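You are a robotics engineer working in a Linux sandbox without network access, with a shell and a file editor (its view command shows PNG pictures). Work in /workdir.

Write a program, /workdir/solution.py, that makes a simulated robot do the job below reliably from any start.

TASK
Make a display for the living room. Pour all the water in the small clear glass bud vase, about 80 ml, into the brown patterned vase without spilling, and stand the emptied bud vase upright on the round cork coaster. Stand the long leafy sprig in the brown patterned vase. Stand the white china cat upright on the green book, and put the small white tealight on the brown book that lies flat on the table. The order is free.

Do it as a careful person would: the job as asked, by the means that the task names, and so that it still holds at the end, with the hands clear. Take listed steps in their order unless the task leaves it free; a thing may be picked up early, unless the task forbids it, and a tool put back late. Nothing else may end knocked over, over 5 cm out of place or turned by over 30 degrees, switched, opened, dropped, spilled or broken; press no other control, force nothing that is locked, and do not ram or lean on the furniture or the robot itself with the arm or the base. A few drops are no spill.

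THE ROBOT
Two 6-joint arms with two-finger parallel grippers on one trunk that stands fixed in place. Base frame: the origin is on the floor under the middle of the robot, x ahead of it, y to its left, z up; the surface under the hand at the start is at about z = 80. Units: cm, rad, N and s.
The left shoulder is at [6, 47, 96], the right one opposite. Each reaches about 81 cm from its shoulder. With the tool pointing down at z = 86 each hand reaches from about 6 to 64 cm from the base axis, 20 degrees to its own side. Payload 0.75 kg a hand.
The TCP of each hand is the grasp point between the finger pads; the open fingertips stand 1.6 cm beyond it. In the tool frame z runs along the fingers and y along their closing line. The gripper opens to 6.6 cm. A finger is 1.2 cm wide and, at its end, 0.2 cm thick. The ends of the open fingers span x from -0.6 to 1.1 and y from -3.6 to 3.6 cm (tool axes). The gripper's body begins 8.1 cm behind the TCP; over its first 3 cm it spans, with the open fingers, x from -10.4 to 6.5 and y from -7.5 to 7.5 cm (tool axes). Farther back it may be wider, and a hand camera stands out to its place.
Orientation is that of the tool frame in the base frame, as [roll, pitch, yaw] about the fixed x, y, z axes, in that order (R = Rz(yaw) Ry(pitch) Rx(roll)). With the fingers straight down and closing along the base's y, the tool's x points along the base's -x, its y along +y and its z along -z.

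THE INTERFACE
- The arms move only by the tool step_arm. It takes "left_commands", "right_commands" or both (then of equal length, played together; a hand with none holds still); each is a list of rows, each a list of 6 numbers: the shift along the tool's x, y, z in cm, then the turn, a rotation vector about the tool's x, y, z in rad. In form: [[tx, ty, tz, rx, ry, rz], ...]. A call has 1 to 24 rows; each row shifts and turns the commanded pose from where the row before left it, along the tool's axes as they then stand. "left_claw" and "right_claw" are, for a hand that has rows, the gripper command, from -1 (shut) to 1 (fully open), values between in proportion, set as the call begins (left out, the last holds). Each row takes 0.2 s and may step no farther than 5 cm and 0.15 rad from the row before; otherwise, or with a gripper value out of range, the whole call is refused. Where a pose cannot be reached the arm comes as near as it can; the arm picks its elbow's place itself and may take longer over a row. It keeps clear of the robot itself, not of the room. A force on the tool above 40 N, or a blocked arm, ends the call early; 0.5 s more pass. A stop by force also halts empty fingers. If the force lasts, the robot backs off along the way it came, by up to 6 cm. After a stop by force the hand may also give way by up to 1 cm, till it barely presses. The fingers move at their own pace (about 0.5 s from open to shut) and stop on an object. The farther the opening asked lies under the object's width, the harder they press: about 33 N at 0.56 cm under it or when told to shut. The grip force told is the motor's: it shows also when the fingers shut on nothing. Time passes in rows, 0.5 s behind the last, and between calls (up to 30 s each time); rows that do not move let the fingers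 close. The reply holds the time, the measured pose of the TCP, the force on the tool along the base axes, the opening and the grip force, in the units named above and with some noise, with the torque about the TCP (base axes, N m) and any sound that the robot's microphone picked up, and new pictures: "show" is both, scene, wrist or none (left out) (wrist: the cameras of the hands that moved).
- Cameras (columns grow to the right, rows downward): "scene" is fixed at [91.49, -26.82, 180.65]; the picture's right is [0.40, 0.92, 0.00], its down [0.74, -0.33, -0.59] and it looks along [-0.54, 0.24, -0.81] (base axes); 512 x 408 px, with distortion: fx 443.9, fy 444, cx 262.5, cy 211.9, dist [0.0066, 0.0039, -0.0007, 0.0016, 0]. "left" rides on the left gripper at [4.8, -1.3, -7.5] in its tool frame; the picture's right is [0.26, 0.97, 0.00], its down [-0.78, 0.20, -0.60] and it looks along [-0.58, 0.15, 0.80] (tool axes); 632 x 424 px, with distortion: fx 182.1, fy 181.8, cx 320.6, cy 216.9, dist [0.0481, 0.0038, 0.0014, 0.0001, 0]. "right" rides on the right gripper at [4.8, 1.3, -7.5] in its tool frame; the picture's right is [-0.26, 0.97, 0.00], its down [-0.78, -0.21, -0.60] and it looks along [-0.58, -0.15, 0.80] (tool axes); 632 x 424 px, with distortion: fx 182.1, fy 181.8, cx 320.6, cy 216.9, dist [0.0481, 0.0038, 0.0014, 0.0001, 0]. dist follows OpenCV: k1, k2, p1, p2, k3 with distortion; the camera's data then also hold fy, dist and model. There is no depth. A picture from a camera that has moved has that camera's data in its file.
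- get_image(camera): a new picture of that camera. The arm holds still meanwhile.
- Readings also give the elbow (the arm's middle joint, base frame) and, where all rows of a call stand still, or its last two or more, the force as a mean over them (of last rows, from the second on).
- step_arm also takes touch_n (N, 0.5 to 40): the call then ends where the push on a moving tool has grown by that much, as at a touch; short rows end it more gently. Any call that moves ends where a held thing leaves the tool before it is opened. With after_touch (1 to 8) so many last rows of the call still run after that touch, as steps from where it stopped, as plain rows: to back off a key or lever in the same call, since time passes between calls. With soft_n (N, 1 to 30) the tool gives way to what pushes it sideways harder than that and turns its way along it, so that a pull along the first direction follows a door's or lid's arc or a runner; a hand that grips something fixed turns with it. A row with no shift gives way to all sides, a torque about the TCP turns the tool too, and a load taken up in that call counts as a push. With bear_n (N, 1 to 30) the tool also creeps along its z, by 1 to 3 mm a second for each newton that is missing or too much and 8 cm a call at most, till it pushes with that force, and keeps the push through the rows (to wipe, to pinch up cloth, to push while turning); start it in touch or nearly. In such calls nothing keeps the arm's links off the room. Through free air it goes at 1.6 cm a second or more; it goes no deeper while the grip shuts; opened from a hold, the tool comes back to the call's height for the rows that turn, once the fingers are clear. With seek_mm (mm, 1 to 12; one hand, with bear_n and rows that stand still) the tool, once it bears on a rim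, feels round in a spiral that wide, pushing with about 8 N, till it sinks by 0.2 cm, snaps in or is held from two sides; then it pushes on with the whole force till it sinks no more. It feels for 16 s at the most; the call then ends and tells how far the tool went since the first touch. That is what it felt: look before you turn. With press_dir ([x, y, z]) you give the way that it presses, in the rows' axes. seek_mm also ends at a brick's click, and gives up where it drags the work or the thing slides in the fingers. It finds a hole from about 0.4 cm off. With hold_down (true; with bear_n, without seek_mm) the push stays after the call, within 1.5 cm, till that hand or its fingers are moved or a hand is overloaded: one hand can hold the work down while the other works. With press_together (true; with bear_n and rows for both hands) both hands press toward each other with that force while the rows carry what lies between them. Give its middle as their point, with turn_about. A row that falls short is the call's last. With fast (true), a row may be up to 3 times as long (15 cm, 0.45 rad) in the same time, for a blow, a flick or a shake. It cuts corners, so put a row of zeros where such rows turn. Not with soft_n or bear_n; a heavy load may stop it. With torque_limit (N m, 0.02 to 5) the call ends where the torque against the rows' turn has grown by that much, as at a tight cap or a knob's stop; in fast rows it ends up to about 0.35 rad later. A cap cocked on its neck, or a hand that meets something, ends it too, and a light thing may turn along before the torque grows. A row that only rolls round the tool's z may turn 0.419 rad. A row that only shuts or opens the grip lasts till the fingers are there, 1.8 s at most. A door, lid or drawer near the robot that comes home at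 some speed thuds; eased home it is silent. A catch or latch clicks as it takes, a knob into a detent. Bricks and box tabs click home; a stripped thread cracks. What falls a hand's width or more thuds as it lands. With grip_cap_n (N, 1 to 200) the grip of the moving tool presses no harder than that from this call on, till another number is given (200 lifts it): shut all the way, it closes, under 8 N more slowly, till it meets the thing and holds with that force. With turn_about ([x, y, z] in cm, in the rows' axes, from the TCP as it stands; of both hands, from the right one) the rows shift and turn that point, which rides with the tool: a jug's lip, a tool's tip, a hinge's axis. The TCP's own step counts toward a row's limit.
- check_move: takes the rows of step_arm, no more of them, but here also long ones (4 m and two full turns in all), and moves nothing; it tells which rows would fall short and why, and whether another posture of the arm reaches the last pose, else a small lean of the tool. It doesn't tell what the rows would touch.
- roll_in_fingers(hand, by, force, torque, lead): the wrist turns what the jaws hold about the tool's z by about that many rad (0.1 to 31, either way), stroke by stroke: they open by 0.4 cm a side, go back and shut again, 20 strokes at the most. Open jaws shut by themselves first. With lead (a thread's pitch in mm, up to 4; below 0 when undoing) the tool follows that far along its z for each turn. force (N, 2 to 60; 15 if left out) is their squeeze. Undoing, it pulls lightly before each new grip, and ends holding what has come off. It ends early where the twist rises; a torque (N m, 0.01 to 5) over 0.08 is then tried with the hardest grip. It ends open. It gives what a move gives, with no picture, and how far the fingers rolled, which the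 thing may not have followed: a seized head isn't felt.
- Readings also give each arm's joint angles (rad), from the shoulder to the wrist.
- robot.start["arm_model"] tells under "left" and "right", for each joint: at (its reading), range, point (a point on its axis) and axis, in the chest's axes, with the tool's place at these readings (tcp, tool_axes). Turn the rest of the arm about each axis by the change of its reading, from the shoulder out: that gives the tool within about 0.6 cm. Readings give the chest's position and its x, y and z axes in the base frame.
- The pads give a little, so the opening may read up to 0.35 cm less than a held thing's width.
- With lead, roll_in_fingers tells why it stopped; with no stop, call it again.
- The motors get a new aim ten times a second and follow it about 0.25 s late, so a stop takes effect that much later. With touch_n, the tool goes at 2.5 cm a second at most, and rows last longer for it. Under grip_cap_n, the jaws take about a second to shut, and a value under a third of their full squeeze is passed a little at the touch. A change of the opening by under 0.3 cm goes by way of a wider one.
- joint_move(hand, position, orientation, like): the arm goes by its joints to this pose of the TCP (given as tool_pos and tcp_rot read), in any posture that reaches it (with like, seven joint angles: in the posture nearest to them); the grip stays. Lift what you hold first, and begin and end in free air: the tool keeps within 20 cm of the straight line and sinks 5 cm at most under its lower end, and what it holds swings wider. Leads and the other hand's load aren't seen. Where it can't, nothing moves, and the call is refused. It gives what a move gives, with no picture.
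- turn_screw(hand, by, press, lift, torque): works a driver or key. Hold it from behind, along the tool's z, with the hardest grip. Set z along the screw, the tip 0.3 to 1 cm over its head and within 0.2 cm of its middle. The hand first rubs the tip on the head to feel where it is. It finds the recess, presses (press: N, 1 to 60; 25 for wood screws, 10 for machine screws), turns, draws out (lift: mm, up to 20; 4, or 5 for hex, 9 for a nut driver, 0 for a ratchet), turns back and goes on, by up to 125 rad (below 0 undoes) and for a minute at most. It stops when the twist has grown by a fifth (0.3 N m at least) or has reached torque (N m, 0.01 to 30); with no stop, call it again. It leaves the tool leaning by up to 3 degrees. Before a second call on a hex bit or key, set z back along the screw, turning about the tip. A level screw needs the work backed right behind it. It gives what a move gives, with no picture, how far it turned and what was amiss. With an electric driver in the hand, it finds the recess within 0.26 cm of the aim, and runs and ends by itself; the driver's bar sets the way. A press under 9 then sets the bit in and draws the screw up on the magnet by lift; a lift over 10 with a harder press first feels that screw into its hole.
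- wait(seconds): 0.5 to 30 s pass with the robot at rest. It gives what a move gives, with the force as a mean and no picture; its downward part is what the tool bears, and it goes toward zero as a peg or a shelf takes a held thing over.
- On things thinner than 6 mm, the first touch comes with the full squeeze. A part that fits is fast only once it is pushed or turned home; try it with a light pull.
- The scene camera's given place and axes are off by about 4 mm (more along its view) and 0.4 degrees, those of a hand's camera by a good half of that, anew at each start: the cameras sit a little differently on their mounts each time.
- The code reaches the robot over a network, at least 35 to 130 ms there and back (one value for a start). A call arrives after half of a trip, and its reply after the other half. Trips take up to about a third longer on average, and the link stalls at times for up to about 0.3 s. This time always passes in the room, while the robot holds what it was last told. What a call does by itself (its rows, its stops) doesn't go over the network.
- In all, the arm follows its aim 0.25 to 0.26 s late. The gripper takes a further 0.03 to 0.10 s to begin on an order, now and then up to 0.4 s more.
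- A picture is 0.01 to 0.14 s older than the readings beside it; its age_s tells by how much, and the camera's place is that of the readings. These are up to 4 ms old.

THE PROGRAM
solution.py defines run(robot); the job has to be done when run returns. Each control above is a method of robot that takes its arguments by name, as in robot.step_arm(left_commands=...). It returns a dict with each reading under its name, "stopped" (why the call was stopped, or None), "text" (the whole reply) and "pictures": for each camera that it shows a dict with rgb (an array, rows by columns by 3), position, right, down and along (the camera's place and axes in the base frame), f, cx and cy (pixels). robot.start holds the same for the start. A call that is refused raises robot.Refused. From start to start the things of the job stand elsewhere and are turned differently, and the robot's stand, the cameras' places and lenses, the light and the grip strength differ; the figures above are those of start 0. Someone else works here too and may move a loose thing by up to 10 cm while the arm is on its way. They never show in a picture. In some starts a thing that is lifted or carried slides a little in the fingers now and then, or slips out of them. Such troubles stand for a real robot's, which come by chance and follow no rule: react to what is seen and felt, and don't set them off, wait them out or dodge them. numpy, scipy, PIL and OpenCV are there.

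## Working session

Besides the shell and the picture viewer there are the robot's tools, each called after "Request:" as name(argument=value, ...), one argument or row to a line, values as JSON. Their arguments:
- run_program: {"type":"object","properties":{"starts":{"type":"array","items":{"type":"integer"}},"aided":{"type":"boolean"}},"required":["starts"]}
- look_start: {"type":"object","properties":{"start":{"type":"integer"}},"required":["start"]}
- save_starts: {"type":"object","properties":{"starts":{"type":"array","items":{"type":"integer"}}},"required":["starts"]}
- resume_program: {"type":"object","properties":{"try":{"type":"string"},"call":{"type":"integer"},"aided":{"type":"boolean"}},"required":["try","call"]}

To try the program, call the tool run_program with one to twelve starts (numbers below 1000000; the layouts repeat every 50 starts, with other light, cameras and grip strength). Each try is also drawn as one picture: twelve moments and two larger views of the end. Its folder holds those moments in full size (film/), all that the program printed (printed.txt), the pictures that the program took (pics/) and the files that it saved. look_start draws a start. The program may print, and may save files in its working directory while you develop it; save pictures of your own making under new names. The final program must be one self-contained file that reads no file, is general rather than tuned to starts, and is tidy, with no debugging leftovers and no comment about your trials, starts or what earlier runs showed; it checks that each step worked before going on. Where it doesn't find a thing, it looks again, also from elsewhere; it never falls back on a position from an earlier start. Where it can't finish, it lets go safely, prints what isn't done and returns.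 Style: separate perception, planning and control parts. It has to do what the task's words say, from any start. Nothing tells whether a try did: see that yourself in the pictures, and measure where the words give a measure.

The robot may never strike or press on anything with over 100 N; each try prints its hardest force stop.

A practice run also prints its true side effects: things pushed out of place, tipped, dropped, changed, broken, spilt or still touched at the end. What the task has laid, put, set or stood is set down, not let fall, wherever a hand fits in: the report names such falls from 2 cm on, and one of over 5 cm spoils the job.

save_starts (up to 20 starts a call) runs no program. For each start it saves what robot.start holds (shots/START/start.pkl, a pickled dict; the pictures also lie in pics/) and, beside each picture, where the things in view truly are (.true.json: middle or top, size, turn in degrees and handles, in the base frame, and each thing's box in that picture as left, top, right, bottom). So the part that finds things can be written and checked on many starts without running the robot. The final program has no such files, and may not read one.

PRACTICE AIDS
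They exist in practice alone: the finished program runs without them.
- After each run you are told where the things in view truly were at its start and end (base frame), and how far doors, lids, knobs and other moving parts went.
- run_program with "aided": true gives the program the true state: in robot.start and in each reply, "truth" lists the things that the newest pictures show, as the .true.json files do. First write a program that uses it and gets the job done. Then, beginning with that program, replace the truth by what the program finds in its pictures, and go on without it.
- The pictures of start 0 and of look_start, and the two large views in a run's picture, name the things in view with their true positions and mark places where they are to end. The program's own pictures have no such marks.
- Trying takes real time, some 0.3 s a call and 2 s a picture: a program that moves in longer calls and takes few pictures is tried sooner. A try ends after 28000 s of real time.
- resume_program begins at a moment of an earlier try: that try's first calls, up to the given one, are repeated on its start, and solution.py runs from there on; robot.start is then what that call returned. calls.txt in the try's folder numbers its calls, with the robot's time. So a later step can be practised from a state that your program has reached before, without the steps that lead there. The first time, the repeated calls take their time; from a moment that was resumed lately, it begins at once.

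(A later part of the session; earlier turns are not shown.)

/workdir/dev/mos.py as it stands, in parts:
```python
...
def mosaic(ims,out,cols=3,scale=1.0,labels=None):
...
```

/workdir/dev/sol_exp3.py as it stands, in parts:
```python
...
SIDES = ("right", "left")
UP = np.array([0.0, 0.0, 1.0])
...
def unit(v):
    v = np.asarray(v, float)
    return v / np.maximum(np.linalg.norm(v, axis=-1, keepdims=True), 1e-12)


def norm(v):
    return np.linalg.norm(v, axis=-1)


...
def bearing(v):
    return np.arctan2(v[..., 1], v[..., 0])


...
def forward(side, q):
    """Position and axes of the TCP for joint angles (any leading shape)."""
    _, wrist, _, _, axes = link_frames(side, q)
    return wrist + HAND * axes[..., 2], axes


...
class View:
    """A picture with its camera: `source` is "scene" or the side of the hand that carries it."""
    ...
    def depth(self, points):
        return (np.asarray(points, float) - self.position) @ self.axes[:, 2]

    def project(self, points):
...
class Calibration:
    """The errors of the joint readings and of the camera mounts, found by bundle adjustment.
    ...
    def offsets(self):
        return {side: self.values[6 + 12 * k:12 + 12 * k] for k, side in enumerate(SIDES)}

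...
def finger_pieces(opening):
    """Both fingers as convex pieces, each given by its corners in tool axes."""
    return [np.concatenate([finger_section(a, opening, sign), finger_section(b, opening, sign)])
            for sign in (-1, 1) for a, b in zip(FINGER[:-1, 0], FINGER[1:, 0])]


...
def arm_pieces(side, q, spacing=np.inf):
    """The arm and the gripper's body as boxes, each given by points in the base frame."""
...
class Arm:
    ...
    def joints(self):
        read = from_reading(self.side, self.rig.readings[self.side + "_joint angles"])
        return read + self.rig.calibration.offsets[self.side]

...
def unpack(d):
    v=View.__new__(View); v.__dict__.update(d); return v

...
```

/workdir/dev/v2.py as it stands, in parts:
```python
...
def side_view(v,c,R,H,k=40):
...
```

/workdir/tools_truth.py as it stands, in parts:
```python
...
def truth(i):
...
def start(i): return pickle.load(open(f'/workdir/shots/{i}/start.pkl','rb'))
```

```bash
cd /workdir && cat src/d_planning.py src/e_control.py dev/base_dev.py dev/mk.sh dev/exp3.py dev/v1.py dev/v2.py dev/mos.py tools_truth.py
```

```text
# =====================================================================================
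# Planning: the robot's shape, clearance and paths
# =====================================================================================

# Boxes (x, y and z ranges): in tool axes from the TCP, and in link or forearm axes from the wrist.
HAND_BOXES = [((-3.6, 3.2), (-7.5, 7.5), (-10.6, -7.6)), ((3.0, 6.5), (-2.6, 2.6), (-10.6, -7.0)),
              ((-10.4, -3.0), (-2.4, 2.4), (-12.6, -8.1)), ((-3.2, 3.2), (-3.2, 3.2), (-13.5, -10.6))]
LINK_BOXES = [((-2.5, 3.0), (-3.2, 3.2), (-1.5, 7.0))]
FOREARM_BOXES = [((-2.6, 2.6), (-3.3, 3.3), (-13.0, 1.5)), ((-2.6, 2.6), (-2.6, 2.6), (-32.0, -13.0))]
UPPER_ARM_BOX = ((-3.5, 3.5), (-4.5, 4.5), (-8.0, 33.0))


def box_points(box, spacing=np.inf):
    """Points on the surface of a box; its corners if no spacing is given."""
    ticks = [np.linspace(low, high, 2 + int((high - low) / spacing)) for low, high in box]
    points = np.stack(np.meshgrid(*ticks, indexing="ij"), -1).reshape(-1, 3)
    return points[np.any((points == points.min(0)) | (points == points.max(0)), 1)]


def finger_section(z, opening, sign):
    low, high, thickness = (np.interp(-z, -FINGER[:, 0], FINGER[:, k]) for k in (1, 2, 3))
    return np.array([[x, sign * (opening / 2 + y), z] for x in (low, high) for y in (0.0, thickness)])


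def finger_pieces(opening):
    """Both fingers as convex pieces, each given by its corners in tool axes."""
    return [np.concatenate([finger_section(a, opening, sign), finger_section(b, opening, sign)])
            for sign in (-1, 1) for a, b in zip(FINGER[:-1, 0], FINGER[1:, 0])]


def finger_points(opening):
    return np.concatenate([finger_section(z, opening, sign) for sign in (-1, 1) for z in np.linspace(1.6, -7, 8)])


def arm_pieces(side, q, spacing=np.inf):
    """The arm and the gripper's body as boxes, each given by points in the base frame."""
    elbow, wrist, forearm, link, tool = link_frames(side, q)
    upper = turn(2, q[0]) @ turn(1, q[1] + 0.1)
    groups = ((HAND_BOXES, wrist + HAND * tool[:, 2], tool), (LINK_BOXES, wrist, link),
              (FOREARM_BOXES, wrist, forearm), ([UPPER_ARM_BOX], SHOULDER[side], upper))
    return [origin + box_points(box, spacing) @ axes.T for boxes, origin, axes in groups for box in boxes]


HAND_POINTS = np.concatenate([box_points(box, 2.4) for box in HAND_BOXES])
LINK_POINTS = np.concatenate([box_points(box, 3.0) for box in LINK_BOXES])
FOREARM_POINTS = np.concatenate([box_points(box, 3.5) for box in FOREARM_BOXES])


class Column:
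    """An upright round obstacle, given by its radius at a list of heights."""

    def __init__(self, xy, profile):
        self.xy, self.profile = np.array(xy[:2], float), np.array(profile, float)

    def distance(self, points):
        z, radius = self.profile.T
        off_axis = np.hypot(points[..., 0] - self.xy[0], points[..., 1] - self.xy[1])
        beside = off_axis - np.interp(points[..., 2], z, radius)
        above = np.maximum(points[..., 2] - z[-1], z[0] - points[..., 2])
        return np.where((beside > 0) & (above > 0), np.hypot(beside, above), np.maximum(beside, above))


class Block:
    """An obstacle shaped like a box that reaches down to the floor."""

    def __init__(self, xy, half_size, top, yaw=0.0):
        self.xy, self.half_size, self.top, self.yaw = np.array(xy[:2], float), half_size, top, yaw

    def distance(self, points):
        x, y = points[..., 0] - self.xy[0], points[..., 1] - self.xy[1]
        c, s = np.cos(self.yaw), np.sin(self.yaw)
        return np.maximum(np.maximum(np.abs(c * x + s * y) - self.half_size[0],
                                     np.abs(c * y - s * x) - self.half_size[1]), points[..., 2] - self.top)


class Space:
    """What one arm has to keep clear of, with the opening of its fingers and what they hold.

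    The fingers and the load may come right down to `obstacles` named in `touchable`.
    """

    def __init__(self, side, obstacles, opening, load=(), touchable=()):
        self.side, self.obstacles, self.touchable = side, obstacles, touchable
        self.tips = np.concatenate([finger_points(opening), np.reshape(load, (-1, 3))])

    def clearance(self, q):
        """The least distance to any obstacle for each row of joint angles; -inf if out of reach."""
        q = np.reshape(q, (-1, 6))
        least = np.full(len(q), -np.inf)
        valid = np.flatnonzero(np.isfinite(q).all(1))
        for first in range(0, len(valid), 400):
            rows = valid[first:first + 400]
            _, wrist, forearm, link, tool = link_frames(self.side, q[rows])
            tcp = wrist + HAND * tool[..., 2]
            parts = ((self.tips, tcp, tool), (HAND_POINTS, tcp, tool), (LINK_POINTS, wrist, link),
                     (FOREARM_POINTS, wrist, forearm))
            points = np.concatenate([origin[:, None] + local @ axes.transpose(0, 2, 1)
                                     for local, origin, axes in parts], 1).astype(np.float32)
            least[rows] = np.min([obstacle.distance(points[:, len(self.tips) * (name in self.touchable):]).min(1)
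                                  for name, obstacle in self.obstacles.items()], 0)
        return least


def travel(side, a, b):
    """A measure in cm of how far the hand goes between joint angles."""
    change = np.abs(np.asarray(b) - a)
    return np.maximum(norm(forward(side, b)[0] - forward(side, a)[0]), (change * [30, 30, 30, 12, 16, 10]).max(-1))


def joint_line(side, a, b, spacing=1.5):
    return np.linspace(a, b, 2 + int(travel(side, a, b) / spacing))


def tool_line(side, q, position, axes=None, spacing=0.5):
    """Joint angles along a straight line of the TCP, or None if the arm cannot follow it smoothly."""
    start, start_axes = forward(side, q)
    rotation = np.zeros(3) if axes is None else to_rotvec(axes @ start_axes.T)
    share = np.linspace(0, 1, 2 + int(max(norm(position - start), 15 * norm(rotation)) / spacing))[:, None]
    return tool_path(side, q, start + share * (position - start), from_rotvec(share * rotation) @ start_axes)


def tool_path(side, q, positions, axes):
    """Joint angles through a dense list of poses, or None if the arm cannot follow them smoothly."""
    path = [q]
    for position, frame in zip(positions, axes):
        path.append(inverse(side, position, frame, path[-1]))
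        if not np.abs(path[-1] - path[-2]).max() < 0.3:
            return None


def plan_transit(space, start, goal, upright=None, wanted=2.5, needed=0.5):
    """A joint path with the best clearance that a search over one or two way points finds.

    `upright` is a direction in tool axes that has to stay close to the vertical on the way.
    """
    side, rng = space.side, np.random.default_rng(0)
    ends = space.clearance([start, goal])

    def rate(points, floor):
        path = np.concatenate([joint_line(side, a, b) for a, b in zip(points[:-1], points[1:])])
        length = travel(side, path[:-1], path[1:])
        gone = np.r_[0, np.cumsum(length)]
        cost = 0.004 * gone[-1]
        if upright is not None:
            cost += 8 * max(0.0, np.arccos(min(1.0, (forward(side, path)[1] @ upright)[:, 2].min())) - 0.15)
        if -cost <= floor:
            return -np.inf, 0.0, path
        due = np.minimum(wanted, np.minimum(ends[0] + 0.3 * gone, ends[1] + 0.3 * (gone[-1] - gone)))
        for stride in (5, 1):
            found = space.clearance(path[::stride])
            score = min(0.0, (found - due[::stride]).min()) - cost
            if score <= floor:
                return -np.inf, 0.0, path
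        return score, (found - np.minimum(due - 0.2, needed)).min(), path

    def way_point(share, spread):
        q = start + share * (goal - start)
        position, axes = forward(side, q)
        if upright is not None:
            leaning = axes @ upright
            axes = from_rotvec(unit(np.cross(leaning, UP)) * np.arccos(min(1.0, leaning[2]))) @ axes
        shifted = position + spread * (rng.normal(size=3) * [7, 7, 6] + 12 * UP - 6 * heading(q[0]))
        return inverse(side, shifted, turn(2, outward(side, shifted) - outward(side, position)) @ axes, q)

    best = rate([start, goal], -np.inf)
    enough = -0.2 - 0.007 * travel(side, start, goal)
    for attempt in range(500):
        if best[0] > enough or (attempt > 120 and best[1] >= 0 and best[0] > enough - 0.006 * attempt):
            break
        shares = [rng.uniform(0, 1)] if attempt % 2 else [rng.uniform(0, 0.3), rng.uniform(0.7, 1)]
        vias = [way_point(share, rng.uniform(0.2, 1.4)) for share in shares]
        if np.isfinite(vias).all():
            best = max(best, rate([start, *vias, goal], best[0]), key=lambda rated: rated[0])
    return best[2] if best[1] >= 0 else None


# =====================================================================================
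# Control
# =====================================================================================

class Interrupted(Trouble):
    """The robot ended a move early: it met something, or lost what it held."""


class Arm:
    """Moves one arm along paths of true joint angles, making up for its sag and friction."""

    def __init__(self, rig, side):
        self.rig, self.side = rig, side
        self.aim = None
        self.direction = np.zeros(6)
        self.trim = np.zeros(6)
        self.wanted = None

    @property
    def joints(self):
        read = from_reading(self.side, self.rig.readings[self.side + "_joint angles"])
        return read + self.rig.calibration.offsets[self.side]

    @property
    def pose(self):
        return forward(self.side, self.joints)

    @property
    def opening(self):
        return self.rig.readings[self.side + "_opening"]

    def lag(self, q):
        """How far each joint sags under the arm's weight, and how far friction lets it trail."""
        elbow, wrist, forearm, _, tool = link_frames(self.side, q)
        shoulder, ahead = SHOULDER[self.side], heading(q[0])
        outer = ((0.45 * elbow + 0.55 * wrist, 0.32), (0.15 * elbow + 0.85 * wrist, 0.41),
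                 (wrist + tool @ [-1.3, 0, 9.6], 0.82))
        on_elbow = sum(0.0981 * mass * (centre - elbow) @ ahead for centre, mass in outer)
        on_shoulder = on_elbow + 0.0981 * (0.4 + 1.55) * (elbow - shoulder) @ ahead
        sag = [0, 0.19 * on_shoulder, 0.1 * on_elbow, 0, 0, 0]
        friction = [0.15, 0.5 + 0.09 * abs(on_shoulder), 0.45, 0.18, 0.25, 0.17]
        return np.radians(sag), np.radians(friction)

    def aim_for(self, q):
        """The joint command that should bring the arm from its last wanted angles to `q`."""
        self.direction = np.clip(self.direction + (q - self.wanted) / 0.001, -1, 1)
        self.wanted = q
        sag, friction = self.lag(q)
        return q - self.rig.calibration.offsets[self.side] - sag + self.direction * friction + self.trim

    def anchor(self):
        """Make the robot's commanded pose a known one again, about where the arm stands."""
        self.wanted, self.direction, self.trim = self.joints, np.zeros(6), np.zeros(6)
        aim = self.aim_for(self.wanted)
        position, axes = forward(self.side, aim)
        self.rig.call("joint_move", hand=self.side, position=position.tolist(), like=to_reading(self.side, aim),
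                      orientation=Rotation.from_matrix(axes).as_euler("xyz").tolist())
        self.aim = aim

    def send(self, aims, **options):
        rows = []
        for aim in aims:
            (start, start_axes), (end, end_axes) = forward(self.side, self.aim), forward(self.side, aim)
            pieces = 1 + int(max(norm(end - start) / 4.9, norm(to_rotvec(start_axes.T @ end_axes)) / 0.147))
            for q in np.linspace(self.aim, aim, pieces + 1)[1:]:
                end, end_axes = forward(self.side, q)
                rows.append(np.r_[start_axes.T @ (end - start), to_rotvec(start_axes.T @ end_axes)].tolist())
                start, start_axes = end, end_axes
            self.aim = aim
        for first in range(0, len(rows), 24):
            reply = self.rig.call("step_arm", **{self.side + "_commands": rows[first:first + 24]}, **options)
            if reply["stopped"]:
                self.aim = None
                raise Interrupted(f"the {self.side} arm was stopped: {reply['stopped']}")

    def follow(self, path, speed=16.0):
        """Go along a joint path, starting and stopping gently; `speed` is in cm a second."""
        if self.aim is None:
            self.anchor()
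        path = np.concatenate([[self.wanted], path[1:]])
        gone = np.r_[0, np.cumsum(travel(self.side, path[:-1], path[1:]) + 1e-9)]
        ramp = 3
        count = int(gone[-1] / (0.2 * speed)) + ramp
        pace = np.minimum(np.minimum(np.arange(count), np.arange(count)[::-1]) + 0.6, ramp)
        marks = np.cumsum(pace) / pace.sum() * gone[-1]
        steps = np.stack([np.interp(marks, gone, column) for column in path.T], 1)
        self.send([self.aim_for(q) for q in steps])

    def settle(self, tolerance=0.12, tries=3):
        """Work off what is left of the error at the end of a path."""
        for _ in range(tries):
            error = self.wanted - self.joints
            if np.abs(error * [50, 50, 40, 15, 20, 5]).max() < tolerance:
                break
            off = np.abs(error * [50, 50, 40, 15, 20, 5]) > 0.5 * tolerance
            self.direction = np.where(off, np.sign(error), self.direction)
            self.trim = np.clip(self.trim + 0.7 * off * error, -0.015, 0.015)
            self.send([self.aim_for(self.wanted)])

    def grip(self, opening, rows=4, **options):
        if self.aim is None:
            self.anchor()
        claw = float(np.clip(2 * opening / FULL_OPENING - 1, -1, 1))
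        self.send([self.aim] * rows, **{self.side + "_claw": claw}, **options)


class Rig:
    """The link to the robot: its latest readings, its arms and its calibrated cameras."""

    def __init__(self, robot):
        self.robot = robot
        self.readings = dict(robot.start)
        self.calibration = Calibration()
        self.arms = {side: Arm(self, side) for side in SIDES}

    def call(self, name, **arguments):
        try:
            reply = getattr(self.robot, name)(**arguments)
        except self.robot.Refused as refusal:
            raise Trouble(f"the robot refused {name}: {refusal}") from refusal
        self.readings.update(reply)
        return reply

    def look(self, source):
        picture = self.call("get_image", camera=source)["pictures"][source]
        return self.calibration.correct(View(source, picture, self.readings))


import pickle,time
np.set_printoptions(precision=2,suppress=True,linewidth=200)
cv2.setNumThreads(1)
def truth_of(r):
    T={}
    for t in r.get('truth',[]):
        n={'bud vase':'bud','brown patterned vase':'vase','coaster':'coaster','bay sprig':'sprig','white china cat':'cat','tealight':'tea'}.get(t['name'],t['name'])
        if n=='book': n='green' if t['centre'][1]>0 else 'brown'
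        T[n]=t
    return T
def obstacles_of(T,skip=()):
    O={'table':Block((60,0),(100,100),80.),'stand':Block((0,0),(20,60),83.5),'far':Block((T['sprig']['centre'][0]+45,0),(30,100),110.)}
    for s in SIDES: O[s]=Column(SHOULDER[s],[(80,9),(92,8),(100,6)])
    c=lambda n:T[n]['centre']
    O['vase']=Column(c('vase'),[(80,3.4),(86,5),(92,5),(99,3.1)]); O['bud']=Column(c('bud'),[(80,3.5),(84,3.5),(89,1.4),(95,1.6)])
    O['cat']=Column(c('cat'),[(80,4.7),(90.5,4.5)]); O['tea']=Column(c('tea'),[(80,2),(81.8,2)])
    for b in ('green','brown'): O[b]=Block(c(b),(10.5,7.5),82.4)
    return {k:v for k,v in O.items() if k not in skip}
def park_q(side): return np.array([INWARD[side]*1.25,-0.45,1.85,0,1.74,0])
def goto(rig,side,q,O,settle=False,**kw):
    a=rig.arms[side]; sp=Space(side,O,a.opening,kw.pop('load',()),kw.pop('touchable',()))
    path=plan_transit(sp,a.joints,q,kw.pop('upright',None))
    if path is None: raise Trouble('no path')
    a.follow(path,**kw)
    if settle: a.settle()
SURVEY=[(34,38,108,90,0),(42,20,108,78,-65),(50,14,111,40,-150),(44,30,107,62,95),(50,22,111,35,160),(33,12,108,85,35)]
def survey(rig,O):
    views=[]
    for s in SIDES: goto(rig,s,park_q(s),O,speed=25)
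    views.append(rig.look('scene'))
    for s in SIDES:
        for x,y,z,pit,roll in sorted(SURVEY,key=lambda v:v[4]):
            p=np.array([x,-INWARD[s]*y,z],float); q=inverse(s,p,tool_axes(outward(s,p),np.radians(pit),INWARD[s]*np.radians(roll)))
            if not np.isfinite(q).all(): print('unreachable',s,x,y); continue
            goto(rig,s,q,O,speed=25); views.append(rig.look(s))
            print(s,'track err',np.degrees(rig.arms[s].joints-q),rig.arms[s].pose[0]-p)
        goto(rig,s,park_q(s),O,speed=25)
    t=time.time(); ok=rig.calibration.fit(views); v=rig.calibration.values
    print('calib',ok,rig.calibration.stats,time.time()-t,v[:3],np.degrees(v[3:6]))
    for t in v[6:].reshape(2,-1): print('     off',np.degrees(t[:6]),'mount',t[6:9],np.degrees(t[9:12]))
    for a in rig.arms.values(): a.wanted=a.joints
    return views
def pack(v): return dict(v.__dict__)
def unpack(d):
    v=View.__new__(View); v.__dict__.update(d); return v
#!/bin/bash
cd /workdir; cat src/a_geometry.py src/b_camera.py $(ls src/c_*.py 2>/dev/null) src/d_*.py src/e_control.py "$@" > solution.py; python3 -m py_compile solution.py

def run(robot):
    rig=Rig(robot); T=truth_of(robot.start); O=obstacles_of(T)
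    views=survey(rig,O); shots=[]
    def shot(side,name,p,yaw,pit,roll=0,scene=False):
        p=np.array(p,float); q=inverse(side,p,tool_axes(outward(side,p)+np.radians(yaw),np.radians(pit),np.radians(roll)))
        cl=Space(side,O,6.6).clearance(q)[0]
        if cl<1.0: print('skip',name,p,cl); return False
        try: goto(rig,side,q,O)
        except Interrupted: raise
        except Trouble as e: print(name,e); return False
        e0=rig.arms[side].pose[0]-p; rig.arms[side].settle(); print(name,'err',e0,rig.arms[side].pose[0]-p)
        shots.append((name,rig.look(side))); return True
    def around(side,name,c,specs):
        for d,z,yaw,pit,roll in specs:
            h=heading(outward(side,c)+np.radians(yaw)); p=at_height(c,z)-d*h
            shot(side,name,p,np.degrees(bearing(h)-outward(side,p)),pit,roll)
    around('right','bud',T['bud']['centre'],[(10,92,0,40,0),(6,91,0,30,0),(9,86,0,35,0),(3,99,0,80,0)])
    around('right','vase',T['vase']['centre'],[(12,102,0,55,0),(5,106,0,70,0),(14,95,0,40,0)])
    around('right','tea',T['tea']['centre'],[(0,88,0,80,0)])
    sp=np.array(T['sprig']['centre'])
    for dx,dy,z,pit in [(-5,-14,90,50),(-4,-8,104,62)]: shot('right','sprig',[sp[0]+dx,sp[1]+dy,z],0,pit)
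    shot('right','pose',[38,-12,112],-10,20,0)
    for p,yaw,pit,roll in [((38,12,114),-30,30,0),((48,6,110),-50,40,0),((30,4,118),0,60,0)]: shot('left','hand',p,yaw,pit,roll)
    shot('right','pose',[38,-12,112],-10,20,90)
    for p,yaw,pit,roll in [((38,12,114),-30,30,0),((48,6,110),-50,40,0)]: shot('left','hand',p,yaw,pit,roll)
    goto(rig,'right',park_q('right'),O)
    around('left','cat',T['cat']['centre'],[(9,90,-50,60,0),(9,89,0,50,0),(9,90,50,60,0),(0,96,0,90,0),(0,96,0,90,90),(0,96,0,90,-90),(3,96,0,90,165)])
    for dx,dy,z,pit in [(-3,20,88,50),(-3,14,100,55)]: shot('left','sprig',[sp[0]+dx,sp[1]+dy,z],0,pit)
    goto(rig,'left',park_q('left'),O)
    pickle.dump((T,[pack(v) for v in views],[(n,pack(v)) for n,v in shots],rig.calibration.values),open('log.pkl','wb'))
import sys; sys.path.insert(0,'/workdir'); sys.path.insert(0,'/workdir/dev')
from solution import *
from mos import mosaic
T,views,shots,vals=pickle.load(open(sys.argv[1]+'/log.pkl','rb'))
shots=[(n,unpack(v)) for n,v in shots]
sel=[(n,v) for n,v in shots if n in sys.argv[2].split(',')]
mosaic([v.rgb[...,::-1] for n,v in sel],'/workdir/view/a.png',3,1.0,[n for n,v in sel])
import sys; sys.path.insert(0,'/workdir/dev')
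from sol_exp3 import *
from mos import mosaic
def side_view(v,c,R,H,k=40):
    r,z=np.meshgrid(np.arange(-R,R,1/k),np.arange(80+H,79,-1/k))
    d=np.array(c[:2])-v.position[:2]; D=norm(d); a=np.r_[d/D,0]; b=np.array([a[1],-a[0],0]); s=r/D
    P=at_height(c,0)+z[...,None]*UP+(r*np.sqrt(1-np.minimum(s*s,.99)))[...,None]*b-(r*s)[...,None]*a
    uv=v.project(P).astype(np.float32); im=cv2.remap(v.rgb[...,::-1].copy(),uv,None,cv2.INTER_CUBIC)
    for zz in range(80,80+int(H)+1):
        y=int((80+H-zz)*k); im[y,::8]=(0,255,255); cv2.putText(im,str(zz-80),(0,y),0,0.4,(0,255,255))
    for rr in range(-int(R),int(R)+1): im[::8,min(im.shape[1]-1,int((rr+R)*k))]=(0,255,255) if rr else (0,0,255)
    return im
if __name__=='__main__':
    ims=[]
    for st in (9,3):
        T,views,shots,vals=pickle.load(open(f'/workdir/runs/005_start{st}/log.pkl','rb'))
        shots=[(n,unpack(v)) for n,v in shots]
        b=[v for n,v in shots if n=='bud']
        ims+=[side_view(v,T['bud']['centre'],4.5,16.5) for v in b[:4]]; print([v.position for v in b])
    mosaic(ims,'/workdir/view/a.png',4)
import cv2,sys,numpy as np
def mosaic(ims,out,cols=3,scale=1.0,labels=None):
    ims=[cv2.imread(i) if isinstance(i,str) else i for i in ims]
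    if scale!=1: ims=[cv2.resize(i,None,fx=scale,fy=scale,interpolation=cv2.INTER_CUBIC if scale>1 else cv2.INTER_AREA) for i in ims]
    h=max(i.shape[0] for i in ims); w=max(i.shape[1] for i in ims)
    rows=-(-len(ims)//cols); M=np.zeros((rows*h,cols*w,3),np.uint8)
    for k,i in enumerate(ims):
        i=np.ascontiguousarray(i.copy())
        if labels: cv2.putText(i,str(labels[k]),(3,14),0,0.5,(0,255,255),1)
        M[k//cols*h:k//cols*h+i.shape[0],k%cols*w:k%cols*w+i.shape[1]]=i
    cv2.imwrite(out,M)
if __name__=='__main__':
    fs=sys.argv[4:]
    mosaic(fs,sys.argv[1],int(sys.argv[2]),float(sys.argv[3]),[f.split('/')[-1][:-4] for f in fs])
import json,pickle,glob,numpy as np
def truth(i):
    T={}
    for cam in ['scene','left','right']:
        d=json.load(open(f'/workdir/shots/{i}/pics/000_{cam}.true.json'))
        for t in d['things']:
            n={'bud vase':'bud','brown patterned vase':'vase','coaster':'coaster','bay sprig':'sprig','white china cat':'cat','tealight':'tea'}.get(t['name'],t['name'])
            if n=='book': n='green' if t['centre'][1]>0 else 'brown'
            T.setdefault(n,t)
    return T
def start(i): return pickle.load(open(f'/workdir/shots/{i}/start.pkl','rb'))
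```

```bash
cd /workdir && python3 -c "
import sys; sys.path.insert(0,'dev')
from v2 import *
ims=[]
for st in (9,3):
    T,views,shots,vals=pickle.load(open(f'/workdir/runs/005_start{st}/log.pkl','rb'))
    shots=[(n,unpack(v)) for n,v in shots]
    b=[v for n,v in shots if n=='vase']
    ims+=[side_view(v,T['vase']['centre'],6,20.5,k=32) for v in b[:4]]; print([v.position for v in b], T['vase'])
mosaic(ims,'/workdir/view/a.png',3)
"; python3 -c "
import sys; sys.path.insert(0,'/workdir')
from tools_truth import *
import pprint; pprint.pprint(truth(0))"
```

```text
[array([ 32.93, -17.19, 105.28]), array([ 38.72, -11.48, 111.21]), array([ 31.29, -19.18,  96.04])] {'name': 'brown patterned vase', 'centre': [47.6, -3.7, 89.5], 'size': [9.9, 9.6, 19.0], 'yaw': 8.0, 'tilt': 0, 'foot_top_z': [80.0, 99.0]}
[array([ 33.47, -16.56, 105.67]), array([ 39.22, -10.64, 111.75]), array([ 31.72, -18.56,  96.5 ])] {'name': 'brown patterned vase', 'centre': [48.4, -3.2, 89.5], 'size': [9.9, 9.6, 19.0], 'yaw': 38.0, 'tilt': 0, 'foot_top_z': [80.0, 99.0]}
{'brown': {'box': [88, 243, 171, 341],
           'centre': [33.5, -36.8, 81.2],
           'foot_top_z': [80.0, 82.4],
           'name': 'book',
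           'size': [2.4, 15.0, 21.0],
           'tilt': 90,
           'yaw': -180.0},
 'bud': {'box': [226, 280, 255, 327],
         'centre': [50.2, -13.7, 87.5],
         'foot_top_z': [80.0, 95.0],
         'name': 'bud vase',
         'size': [6.9, 6.9, 15.0],
         'tilt': 0,
         'yaw': -172.0},
 'cat': {'box': [305, 178, 334, 214],
         'centre': [28.9, 18.7, 85.1],
         'foot_top_z': [80.0, 90.3],
         'name': 'white china cat',
         'size': [8.2, 5.1, 10.3],
         'tilt': 0,
         'yaw': 89.0},
 'coaster': {'box': [177, 252, 216, 288],
             'centre': [34.8, -19.6, 80.3],
             'foot_top_z': [80.0, 80.6],
             'name': 'coaster',
             'size': [10.0, 10.0, 0.6],
             'tilt': 0,
             'yaw': -23.0},
 'green': {'box': [336, 160, 422, 235],
           'centre': [33.5, 35.2, 81.2],
           'foot_top_z': [80.0, 82.4],
           'name': 'book',
           'size': [2.4, 15.0, 21.0],
           'tilt': 90,
           'yaw': -180.0},
 'sprig': {'box': [237, 299, 373, 367],
           'centre': [60.1, -1.0, 80.5],
           'foot_top_z': [79.6, 81.3],
           'name': 'bay sprig',
           'size': [7.1, 1.2, 36.0],
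           'tilt': 90,
           'yaw': 0.0},
 'tea': {'box': [315, 225, 330, 240],
         'centre': [38.2, 15.1, 80.8],
         'foot_top_z': [80.0, 81.7],
         'name': 'tealight',
         'size': [3.8, 3.8, 1.7],
         'tilt': 0,
         'yaw': -89.0},
 'vase': {'box': [259, 211, 301, 272],
          'centre': [41.2, 0.6, 89.5],
          'foot_top_z': [80.0, 99.0],
          'name': 'brown patterned vase',
          'size': [9.9, 9.6, 19.0],
          'tilt': 0,
          'yaw': 103.0}}
```

View /workdir/view/a.png

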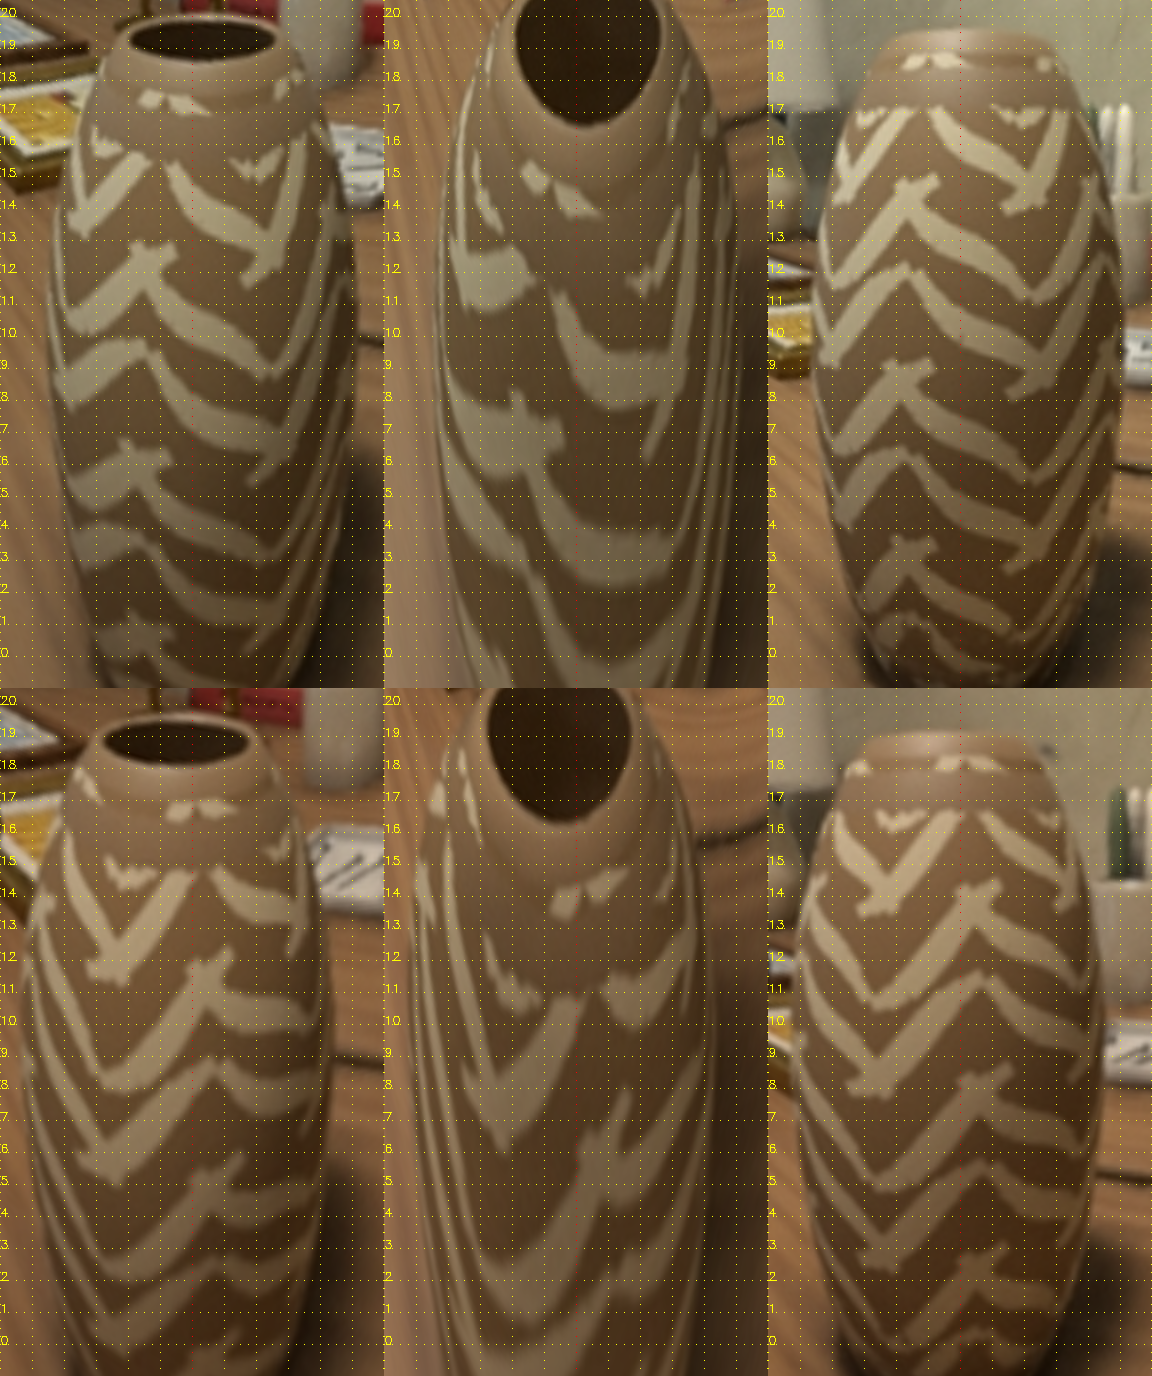

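View /workdir/start0/pics/000_scene.png

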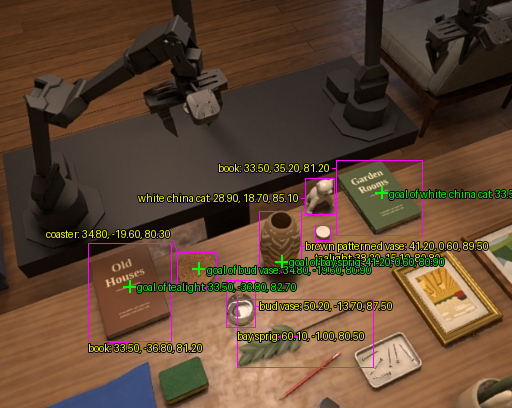

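```bash
cd /workdir && python3 -c "
import sys; sys.path.insert(0,'dev')
from v2 import *
ims=[]
for st in (9,3):
    T,views,shots,vals=pickle.load(open(f'/workdir/runs/005_start{st}/log.pkl','rb'))
    shots=[(n,unpack(v)) for n,v in shots]
    b=[v for n,v in shots if n=='cat']
    print(T['cat'])
    for v in b[:6]:
        c=np.array(T['cat']['centre']); d=c-v.position; D=norm(d); z=d/D; 
        x=unit(np.cross(z,UP)); y=np.cross(z,x)
        a,bb=np.meshgrid(np.arange(-7,7,1/26),np.arange(-7,7,1/26))
        P=c+a[...,None]*x+bb[...,None]*y
        im=cv2.remap(v.rgb[...,::-1].copy(),v.project(P).astype(np.float32),None,cv2.INTER_CUBIC)
        ims.append(im); print(v.position, np.degrees(bearing(-d))-T['cat']['yaw'], np.degrees(np.arcsin(-z[2])))
mosaic(ims,'/workdir/view/a.png',4)
"
```

```text
{'name': 'white china cat', 'centre': [33.5, 14.6, 85.1], 'size': [8.2, 5.1, 10.3], 'yaw': -125.0, 'tilt': 0, 'foot_top_z': [80.0, 90.3]}
[35.22 31.65 94.13] 209.2374181669982 27.78354022268826
[21.03 27.3  91.6 ] 259.46059191727176 20.069932745372622
[16.59 13.37 94.17] -50.85008561669437 28.14493211824465
[ 29.49  17.67 103.58] 267.5828228214444 74.71832470876237
[ 36.42  18.8  103.63] 180.19722413663055 74.57188345658196
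[ 30.5   10.6  103.47] -1.8985354357769353 74.75940605871276
{'name': 'white china cat', 'centre': [32.0, 9.9, 85.1], 'size': [8.2, 5.1, 10.3], 'yaw': -1.0, 'tilt': 0, 'foot_top_z': [80.0, 90.3]}
[35.34 26.65 94.29] 79.71263115641968 28.28396068527629
[21.02 23.42 91.98] 130.08458249929615 21.563087496297644
[14.91 10.08 94.33] 180.39232957880742 28.37570582307667
[ 28.34  13.14 103.65] 139.51496517317395 75.2493291517642
[ 35.28  13.58 103.69] 49.34047526854183 75.15489505214859
[ 28.77   6.11 103.79] -129.45583620419984 75.06938099165231
```

View /workdir/view/a.png

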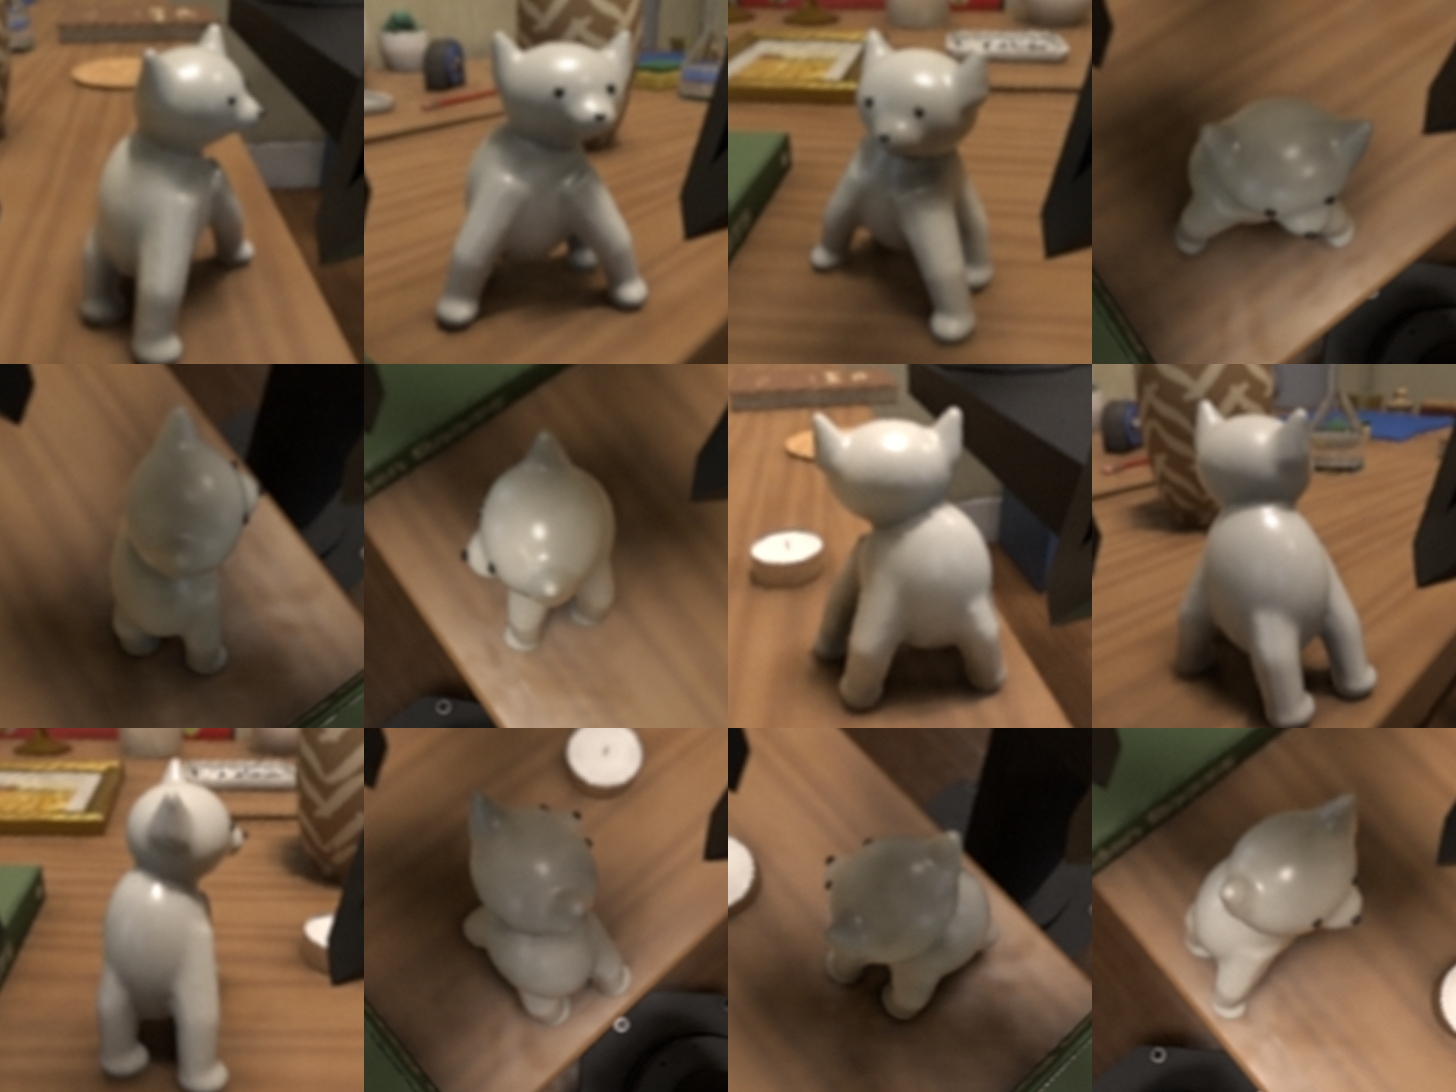

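```bash
cd /workdir && cat > dev/v3.py <<'EOF'
import sys; sys.path.insert(0,'/workdir/dev')
from sol_exp3 import *
from mos import mosaic
T,views,shots,vals=pickle.load(open('/workdir/runs/005_start9/log.pkl','rb'))
cal=Calibration(); cal.values=vals
ims=[]
for n,v in shots:
    if n!='hand': continue
    v=unpack(v); q=v.joints['right']+cal.offsets['right']; p,A=forward('right',q)
    c=v.project(p-8*A[:,2]); k=3
    x0,y0=int(np.clip(c[0]-110,0,632-220)),int(np.clip(c[1]-80,0,424-160))
    im=cv2.resize((255*(v.rgb[y0:y0+160,x0:x0+220,::-1]/255.)**0.6).astype(np.uint8),None,fx=k,fy=k,interpolation=cv2.INTER_CUBIC)
    for piece in arm_pieces('right',q)+[p+f@A.T for f in finger_pieces(v.openings['right'])]:
        if (v.depth(piece)<0.5).any(): continue
        uv=(v.project(piece)-[x0,y0]+.5)*k-.5
        cv2.polylines(im,[cv2.convexHull(uv.astype(np.int32))],True,(0,255,255),1)
    ims.append(im)
mosaic(ims,'/workdir/view/a.png',2)
EOF
python3 dev/v3.py
```

```text
(no output)
```

View /workdir/view/a.png

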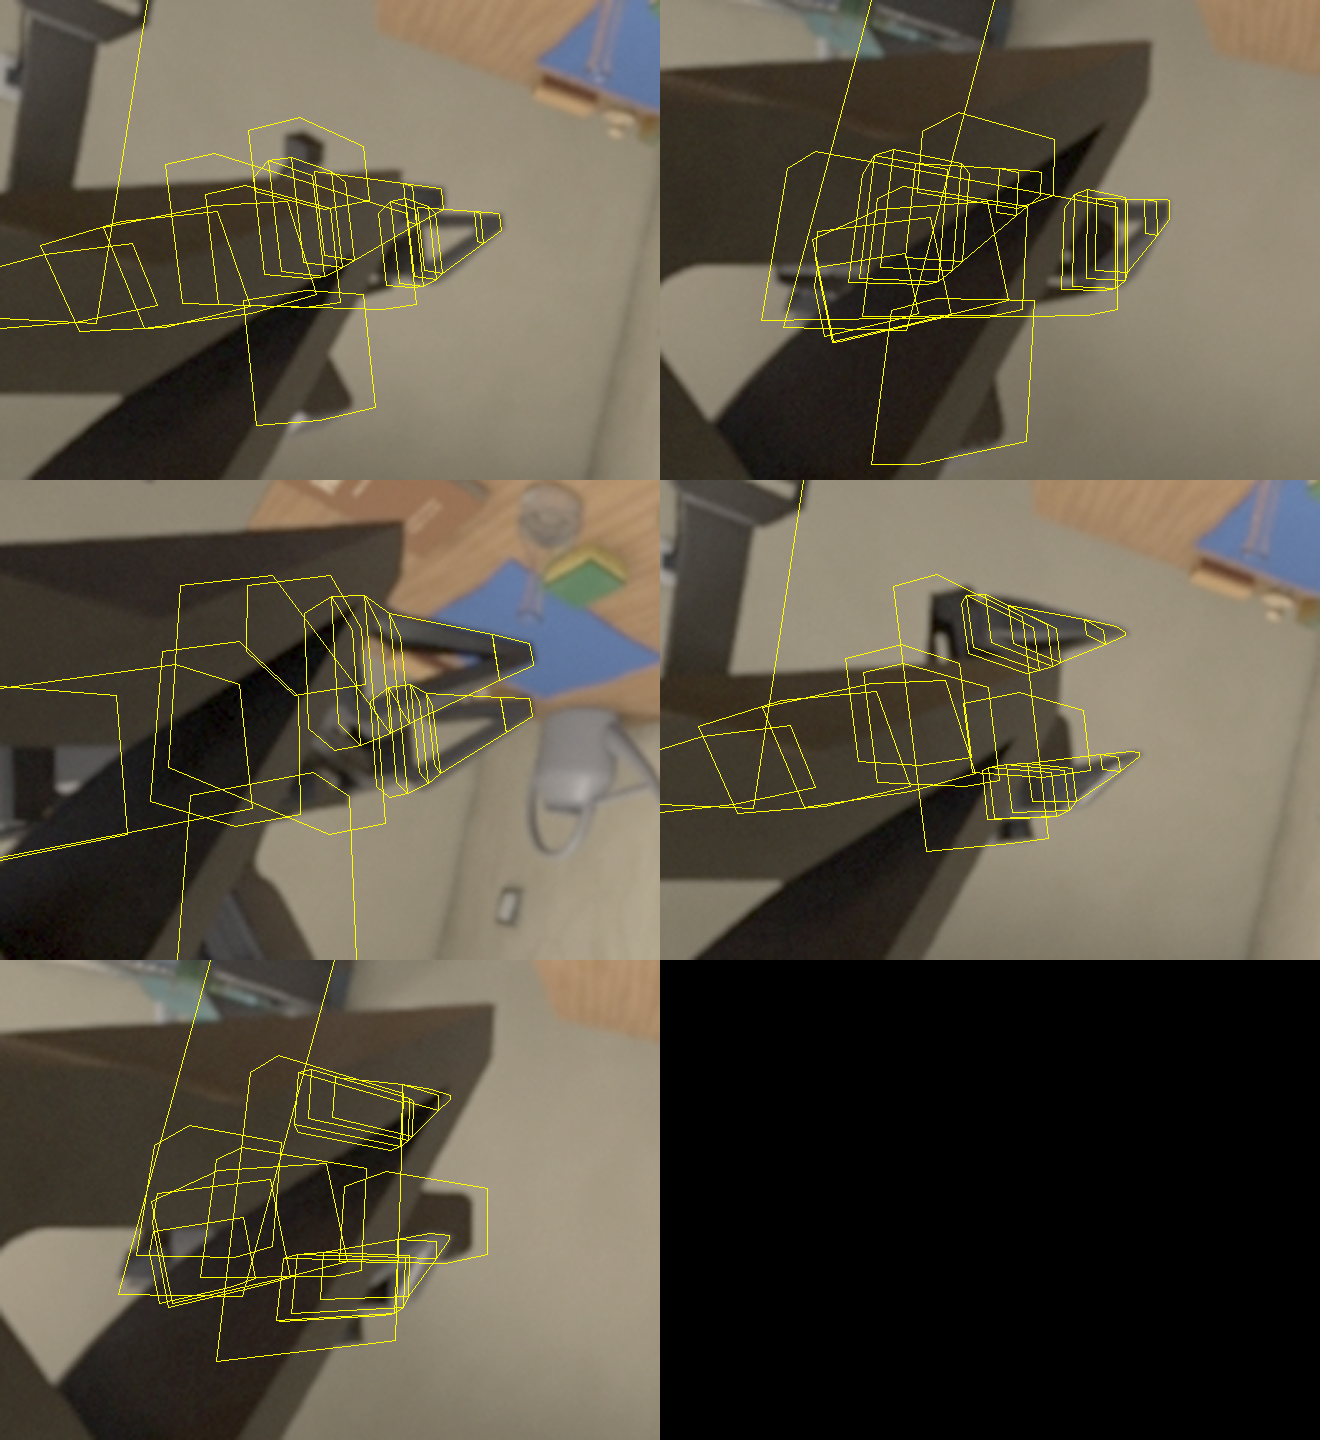

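```bash
cd /workdir && cat > dev/v3.py <<'EOF'
import sys; sys.path.insert(0,'/workdir/dev')
from sol_exp3 import *
from mos import mosaic
import glob
ims=[]
for st in (0,2,3,5):
    L=pickle.load(open(f'/workdir/runs/004_start{st}/log.pkl','rb'))
    n=0
    for tag,r in L:
        if 'scene' in r.get('pictures',{}):
            n+=1
    print(st,n,len(L),[t for t,r in L][:8])
sys.path.insert(0,'/workdir')
from tools_truth import start
for i in range(38):
    S=start(i); v=View('scene',S['pictures']['scene'],S)
    for side in SIDES:
        q=v.joints[side]; p,A=forward(side,q); c=v.project(p-12*A[:,2]); k=3
        if not(50<c[0]<460 and 50<c[1]<350): continue
        x0,y0=int(np.clip(c[0]-70,0,512-140)),int(np.clip(c[1]-70,0,408-140))
        im=cv2.resize((255*(v.rgb[y0:y0+140,x0:x0+140,::-1]/255.)**0.6).astype(np.uint8),None,fx=k,fy=k,interpolation=cv2.INTER_CUBIC)
        for piece in arm_pieces(side,q)[:-1]:
            uv=(v.project(piece)-[x0,y0]+.5)*k-.5
            cv2.polylines(im,[cv2.convexHull(uv.astype(np.int32))],True,(0,255,255),1)
        ims.append(im)
print(len(ims))
mosaic(ims[::3][:9],'/workdir/view/a.png',3)
EOF
python3 dev/v3.py
```

```text
0 8 69 ['start', ('right', array([ 45.97, -14.97, 106.37]), array([[ 0.96,  0.27,  0.1 ],
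       [ 0.26, -0.96,  0.08],
       [ 0.12, -0.05, -0.99]])), ('right', array([ 49.76,   5.67, 113.27]), array([[ 0.68,  0.49,  0.54],
       [ 0.04, -0.76,  0.65],
       [ 0.73, -0.42, -0.54]])), ('right', array([ 55.87, -26.16, 110.72]), array([[ 0.86, -0.32,  0.4 ],
       [-0.48, -0.79,  0.39],
       [ 0.19, -0.53, -0.83]])), ('right', array([ 49.2 , -30.83, 115.45]), array([[ 0.71, -0.29,  0.65],
       [-0.55, -0.8 ,  0.24],
       [ 0.45, -0.52, -0.72]])), ('right', array([ 35.57, -20.1 , 114.55]), array([[ 0.84, -0.  ,  0.54],
       [-0.32, -0.81,  0.49],
       [ 0.44, -0.59, -0.68]])), ('right', array([ 49.32,  -1.84, 107.46]), array([[ 0.9 , -0.17,  0.4 ],
       [-0.3 , -0.91,  0.29],
       [ 0.31, -0.38, -0.87]])), ('right', array([ 44.5 , -10.81, 115.49]), array([[ 0.76, -0.07,  0.65],
       [-0.57, -0.55,  0.61],
       [ 0.31, -0.83, -0.46]]))]
2 8 69 ['start', ('right', array([ 45.97, -14.97, 106.37]), array([[ 0.96,  0.27,  0.1 ],
       [ 0.26, -0.96,  0.08],
       [ 0.12, -0.05, -0.99]])), ('right', array([ 49.76,   5.67, 113.27]), array([[ 0.68,  0.49,  0.54],
       [ 0.04, -0.76,  0.65],
       [ 0.73, -0.42, -0.54]])), ('right', array([ 55.87, -26.16, 110.72]), array([[ 0.86, -0.32,  0.4 ],
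       [-0.48, -0.79,  0.39],
       [ 0.19, -0.53, -0.83]])), ('right', array([ 49.2 , -30.83, 115.45]), array([[ 0.71, -0.29,  0.65],
       [-0.55, -0.8 ,  0.24],
       [ 0.45, -0.52, -0.72]])), ('right', array([ 35.57, -20.1 , 114.55]), array([[ 0.84, -0.  ,  0.54],
       [-0.32, -0.81,  0.49],
       [ 0.44, -0.59, -0.68]])), ('right', array([ 49.32,  -1.84, 107.46]), array([[ 0.9 , -0.17,  0.4 ],
       [-0.3 , -0.91,  0.29],
       [ 0.31, -0.38, -0.87]])), ('right', array([ 44.5 , -10.81, 115.49]), array([[ 0.76, -0.07,  0.65],
       [-0.57, -0.55,  0.61],
       [ 0.31, -0.83, -0.46]]))]
3 8 69 ['start', ('right', array([ 45.97, -14.97, 106.37]), array([[ 0.96,  0.27,  0.1 ],
       [ 0.26, -0.96,  0.08],
       [ 0.12, -0.05, -0.99]])), ('right', array([ 49.76,   5.67, 113.27]), array([[ 0.68,  0.49,  0.54],
       [ 0.04, -0.76,  0.65],
       [ 0.73, -0.42, -0.54]])), ('right', array([ 55.87, -26.16, 110.72]), array([[ 0.86, -0.32,  0.4 ],
       [-0.48, -0.79,  0.39],
       [ 0.19, -0.53, -0.83]])), ('right', array([ 49.2 , -30.83, 115.45]), array([[ 0.71, -0.29,  0.65],
       [-0.55, -0.8 ,  0.24],
       [ 0.45, -0.52, -0.72]])), ('right', array([ 35.57, -20.1 , 114.55]), array([[ 0.84, -0.  ,  0.54],
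       [-0.32, -0.81,  0.49],
       [ 0.44, -0.59, -0.68]])), ('right', array([ 49.32,  -1.84, 107.46]), array([[ 0.9 , -0.17,  0.4 ],
       [-0.3 , -0.91,  0.29],
       [ 0.31, -0.38, -0.87]])), ('right', array([ 44.5 , -10.81, 115.49]), array([[ 0.76, -0.07,  0.65],
       [-0.57, -0.55,  0.61],
       [ 0.31, -0.83, -0.46]]))]
5 8 69 ['start', ('right', array([ 45.97, -14.97, 106.37]), array([[ 0.96,  0.27,  0.1 ],
       [ 0.26, -0.96,  0.08],
       [ 0.12, -0.05, -0.99]])), ('right', array([ 49.76,   5.67, 113.27]), array([[ 0.68,  0.49,  0.54],
       [ 0.04, -0.76,  0.65],
       [ 0.73, -0.42, -0.54]])), ('right', array([ 55.87, -26.16, 110.72]), array([[ 0.86, -0.32,  0.4 ],
       [-0.48, -0.79,  0.39],
       [ 0.19, -0.53, -0.83]])), ('right', array([ 49.2 , -30.83, 115.45]), array([[ 0.71, -0.29,  0.65],
       [-0.55, -0.8 ,  0.24],
       [ 0.45, -0.52, -0.72]])), ('right', array([ 35.57, -20.1 , 114.55]), array([[ 0.84, -0.  ,  0.54],
       [-0.32, -0.81,  0.49],
       [ 0.44, -0.59, -0.68]])), ('right', array([ 49.32,  -1.84, 107.46]), array([[ 0.9 , -0.17,  0.4 ],
       [-0.3 , -0.91,  0.29],
       [ 0.31, -0.38, -0.87]])), ('right', array([ 44.5 , -10.81, 115.49]), array([[ 0.76, -0.07,  0.65],
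       [-0.57, -0.55,  0.61],
       [ 0.31, -0.83, -0.46]]))]
27
```

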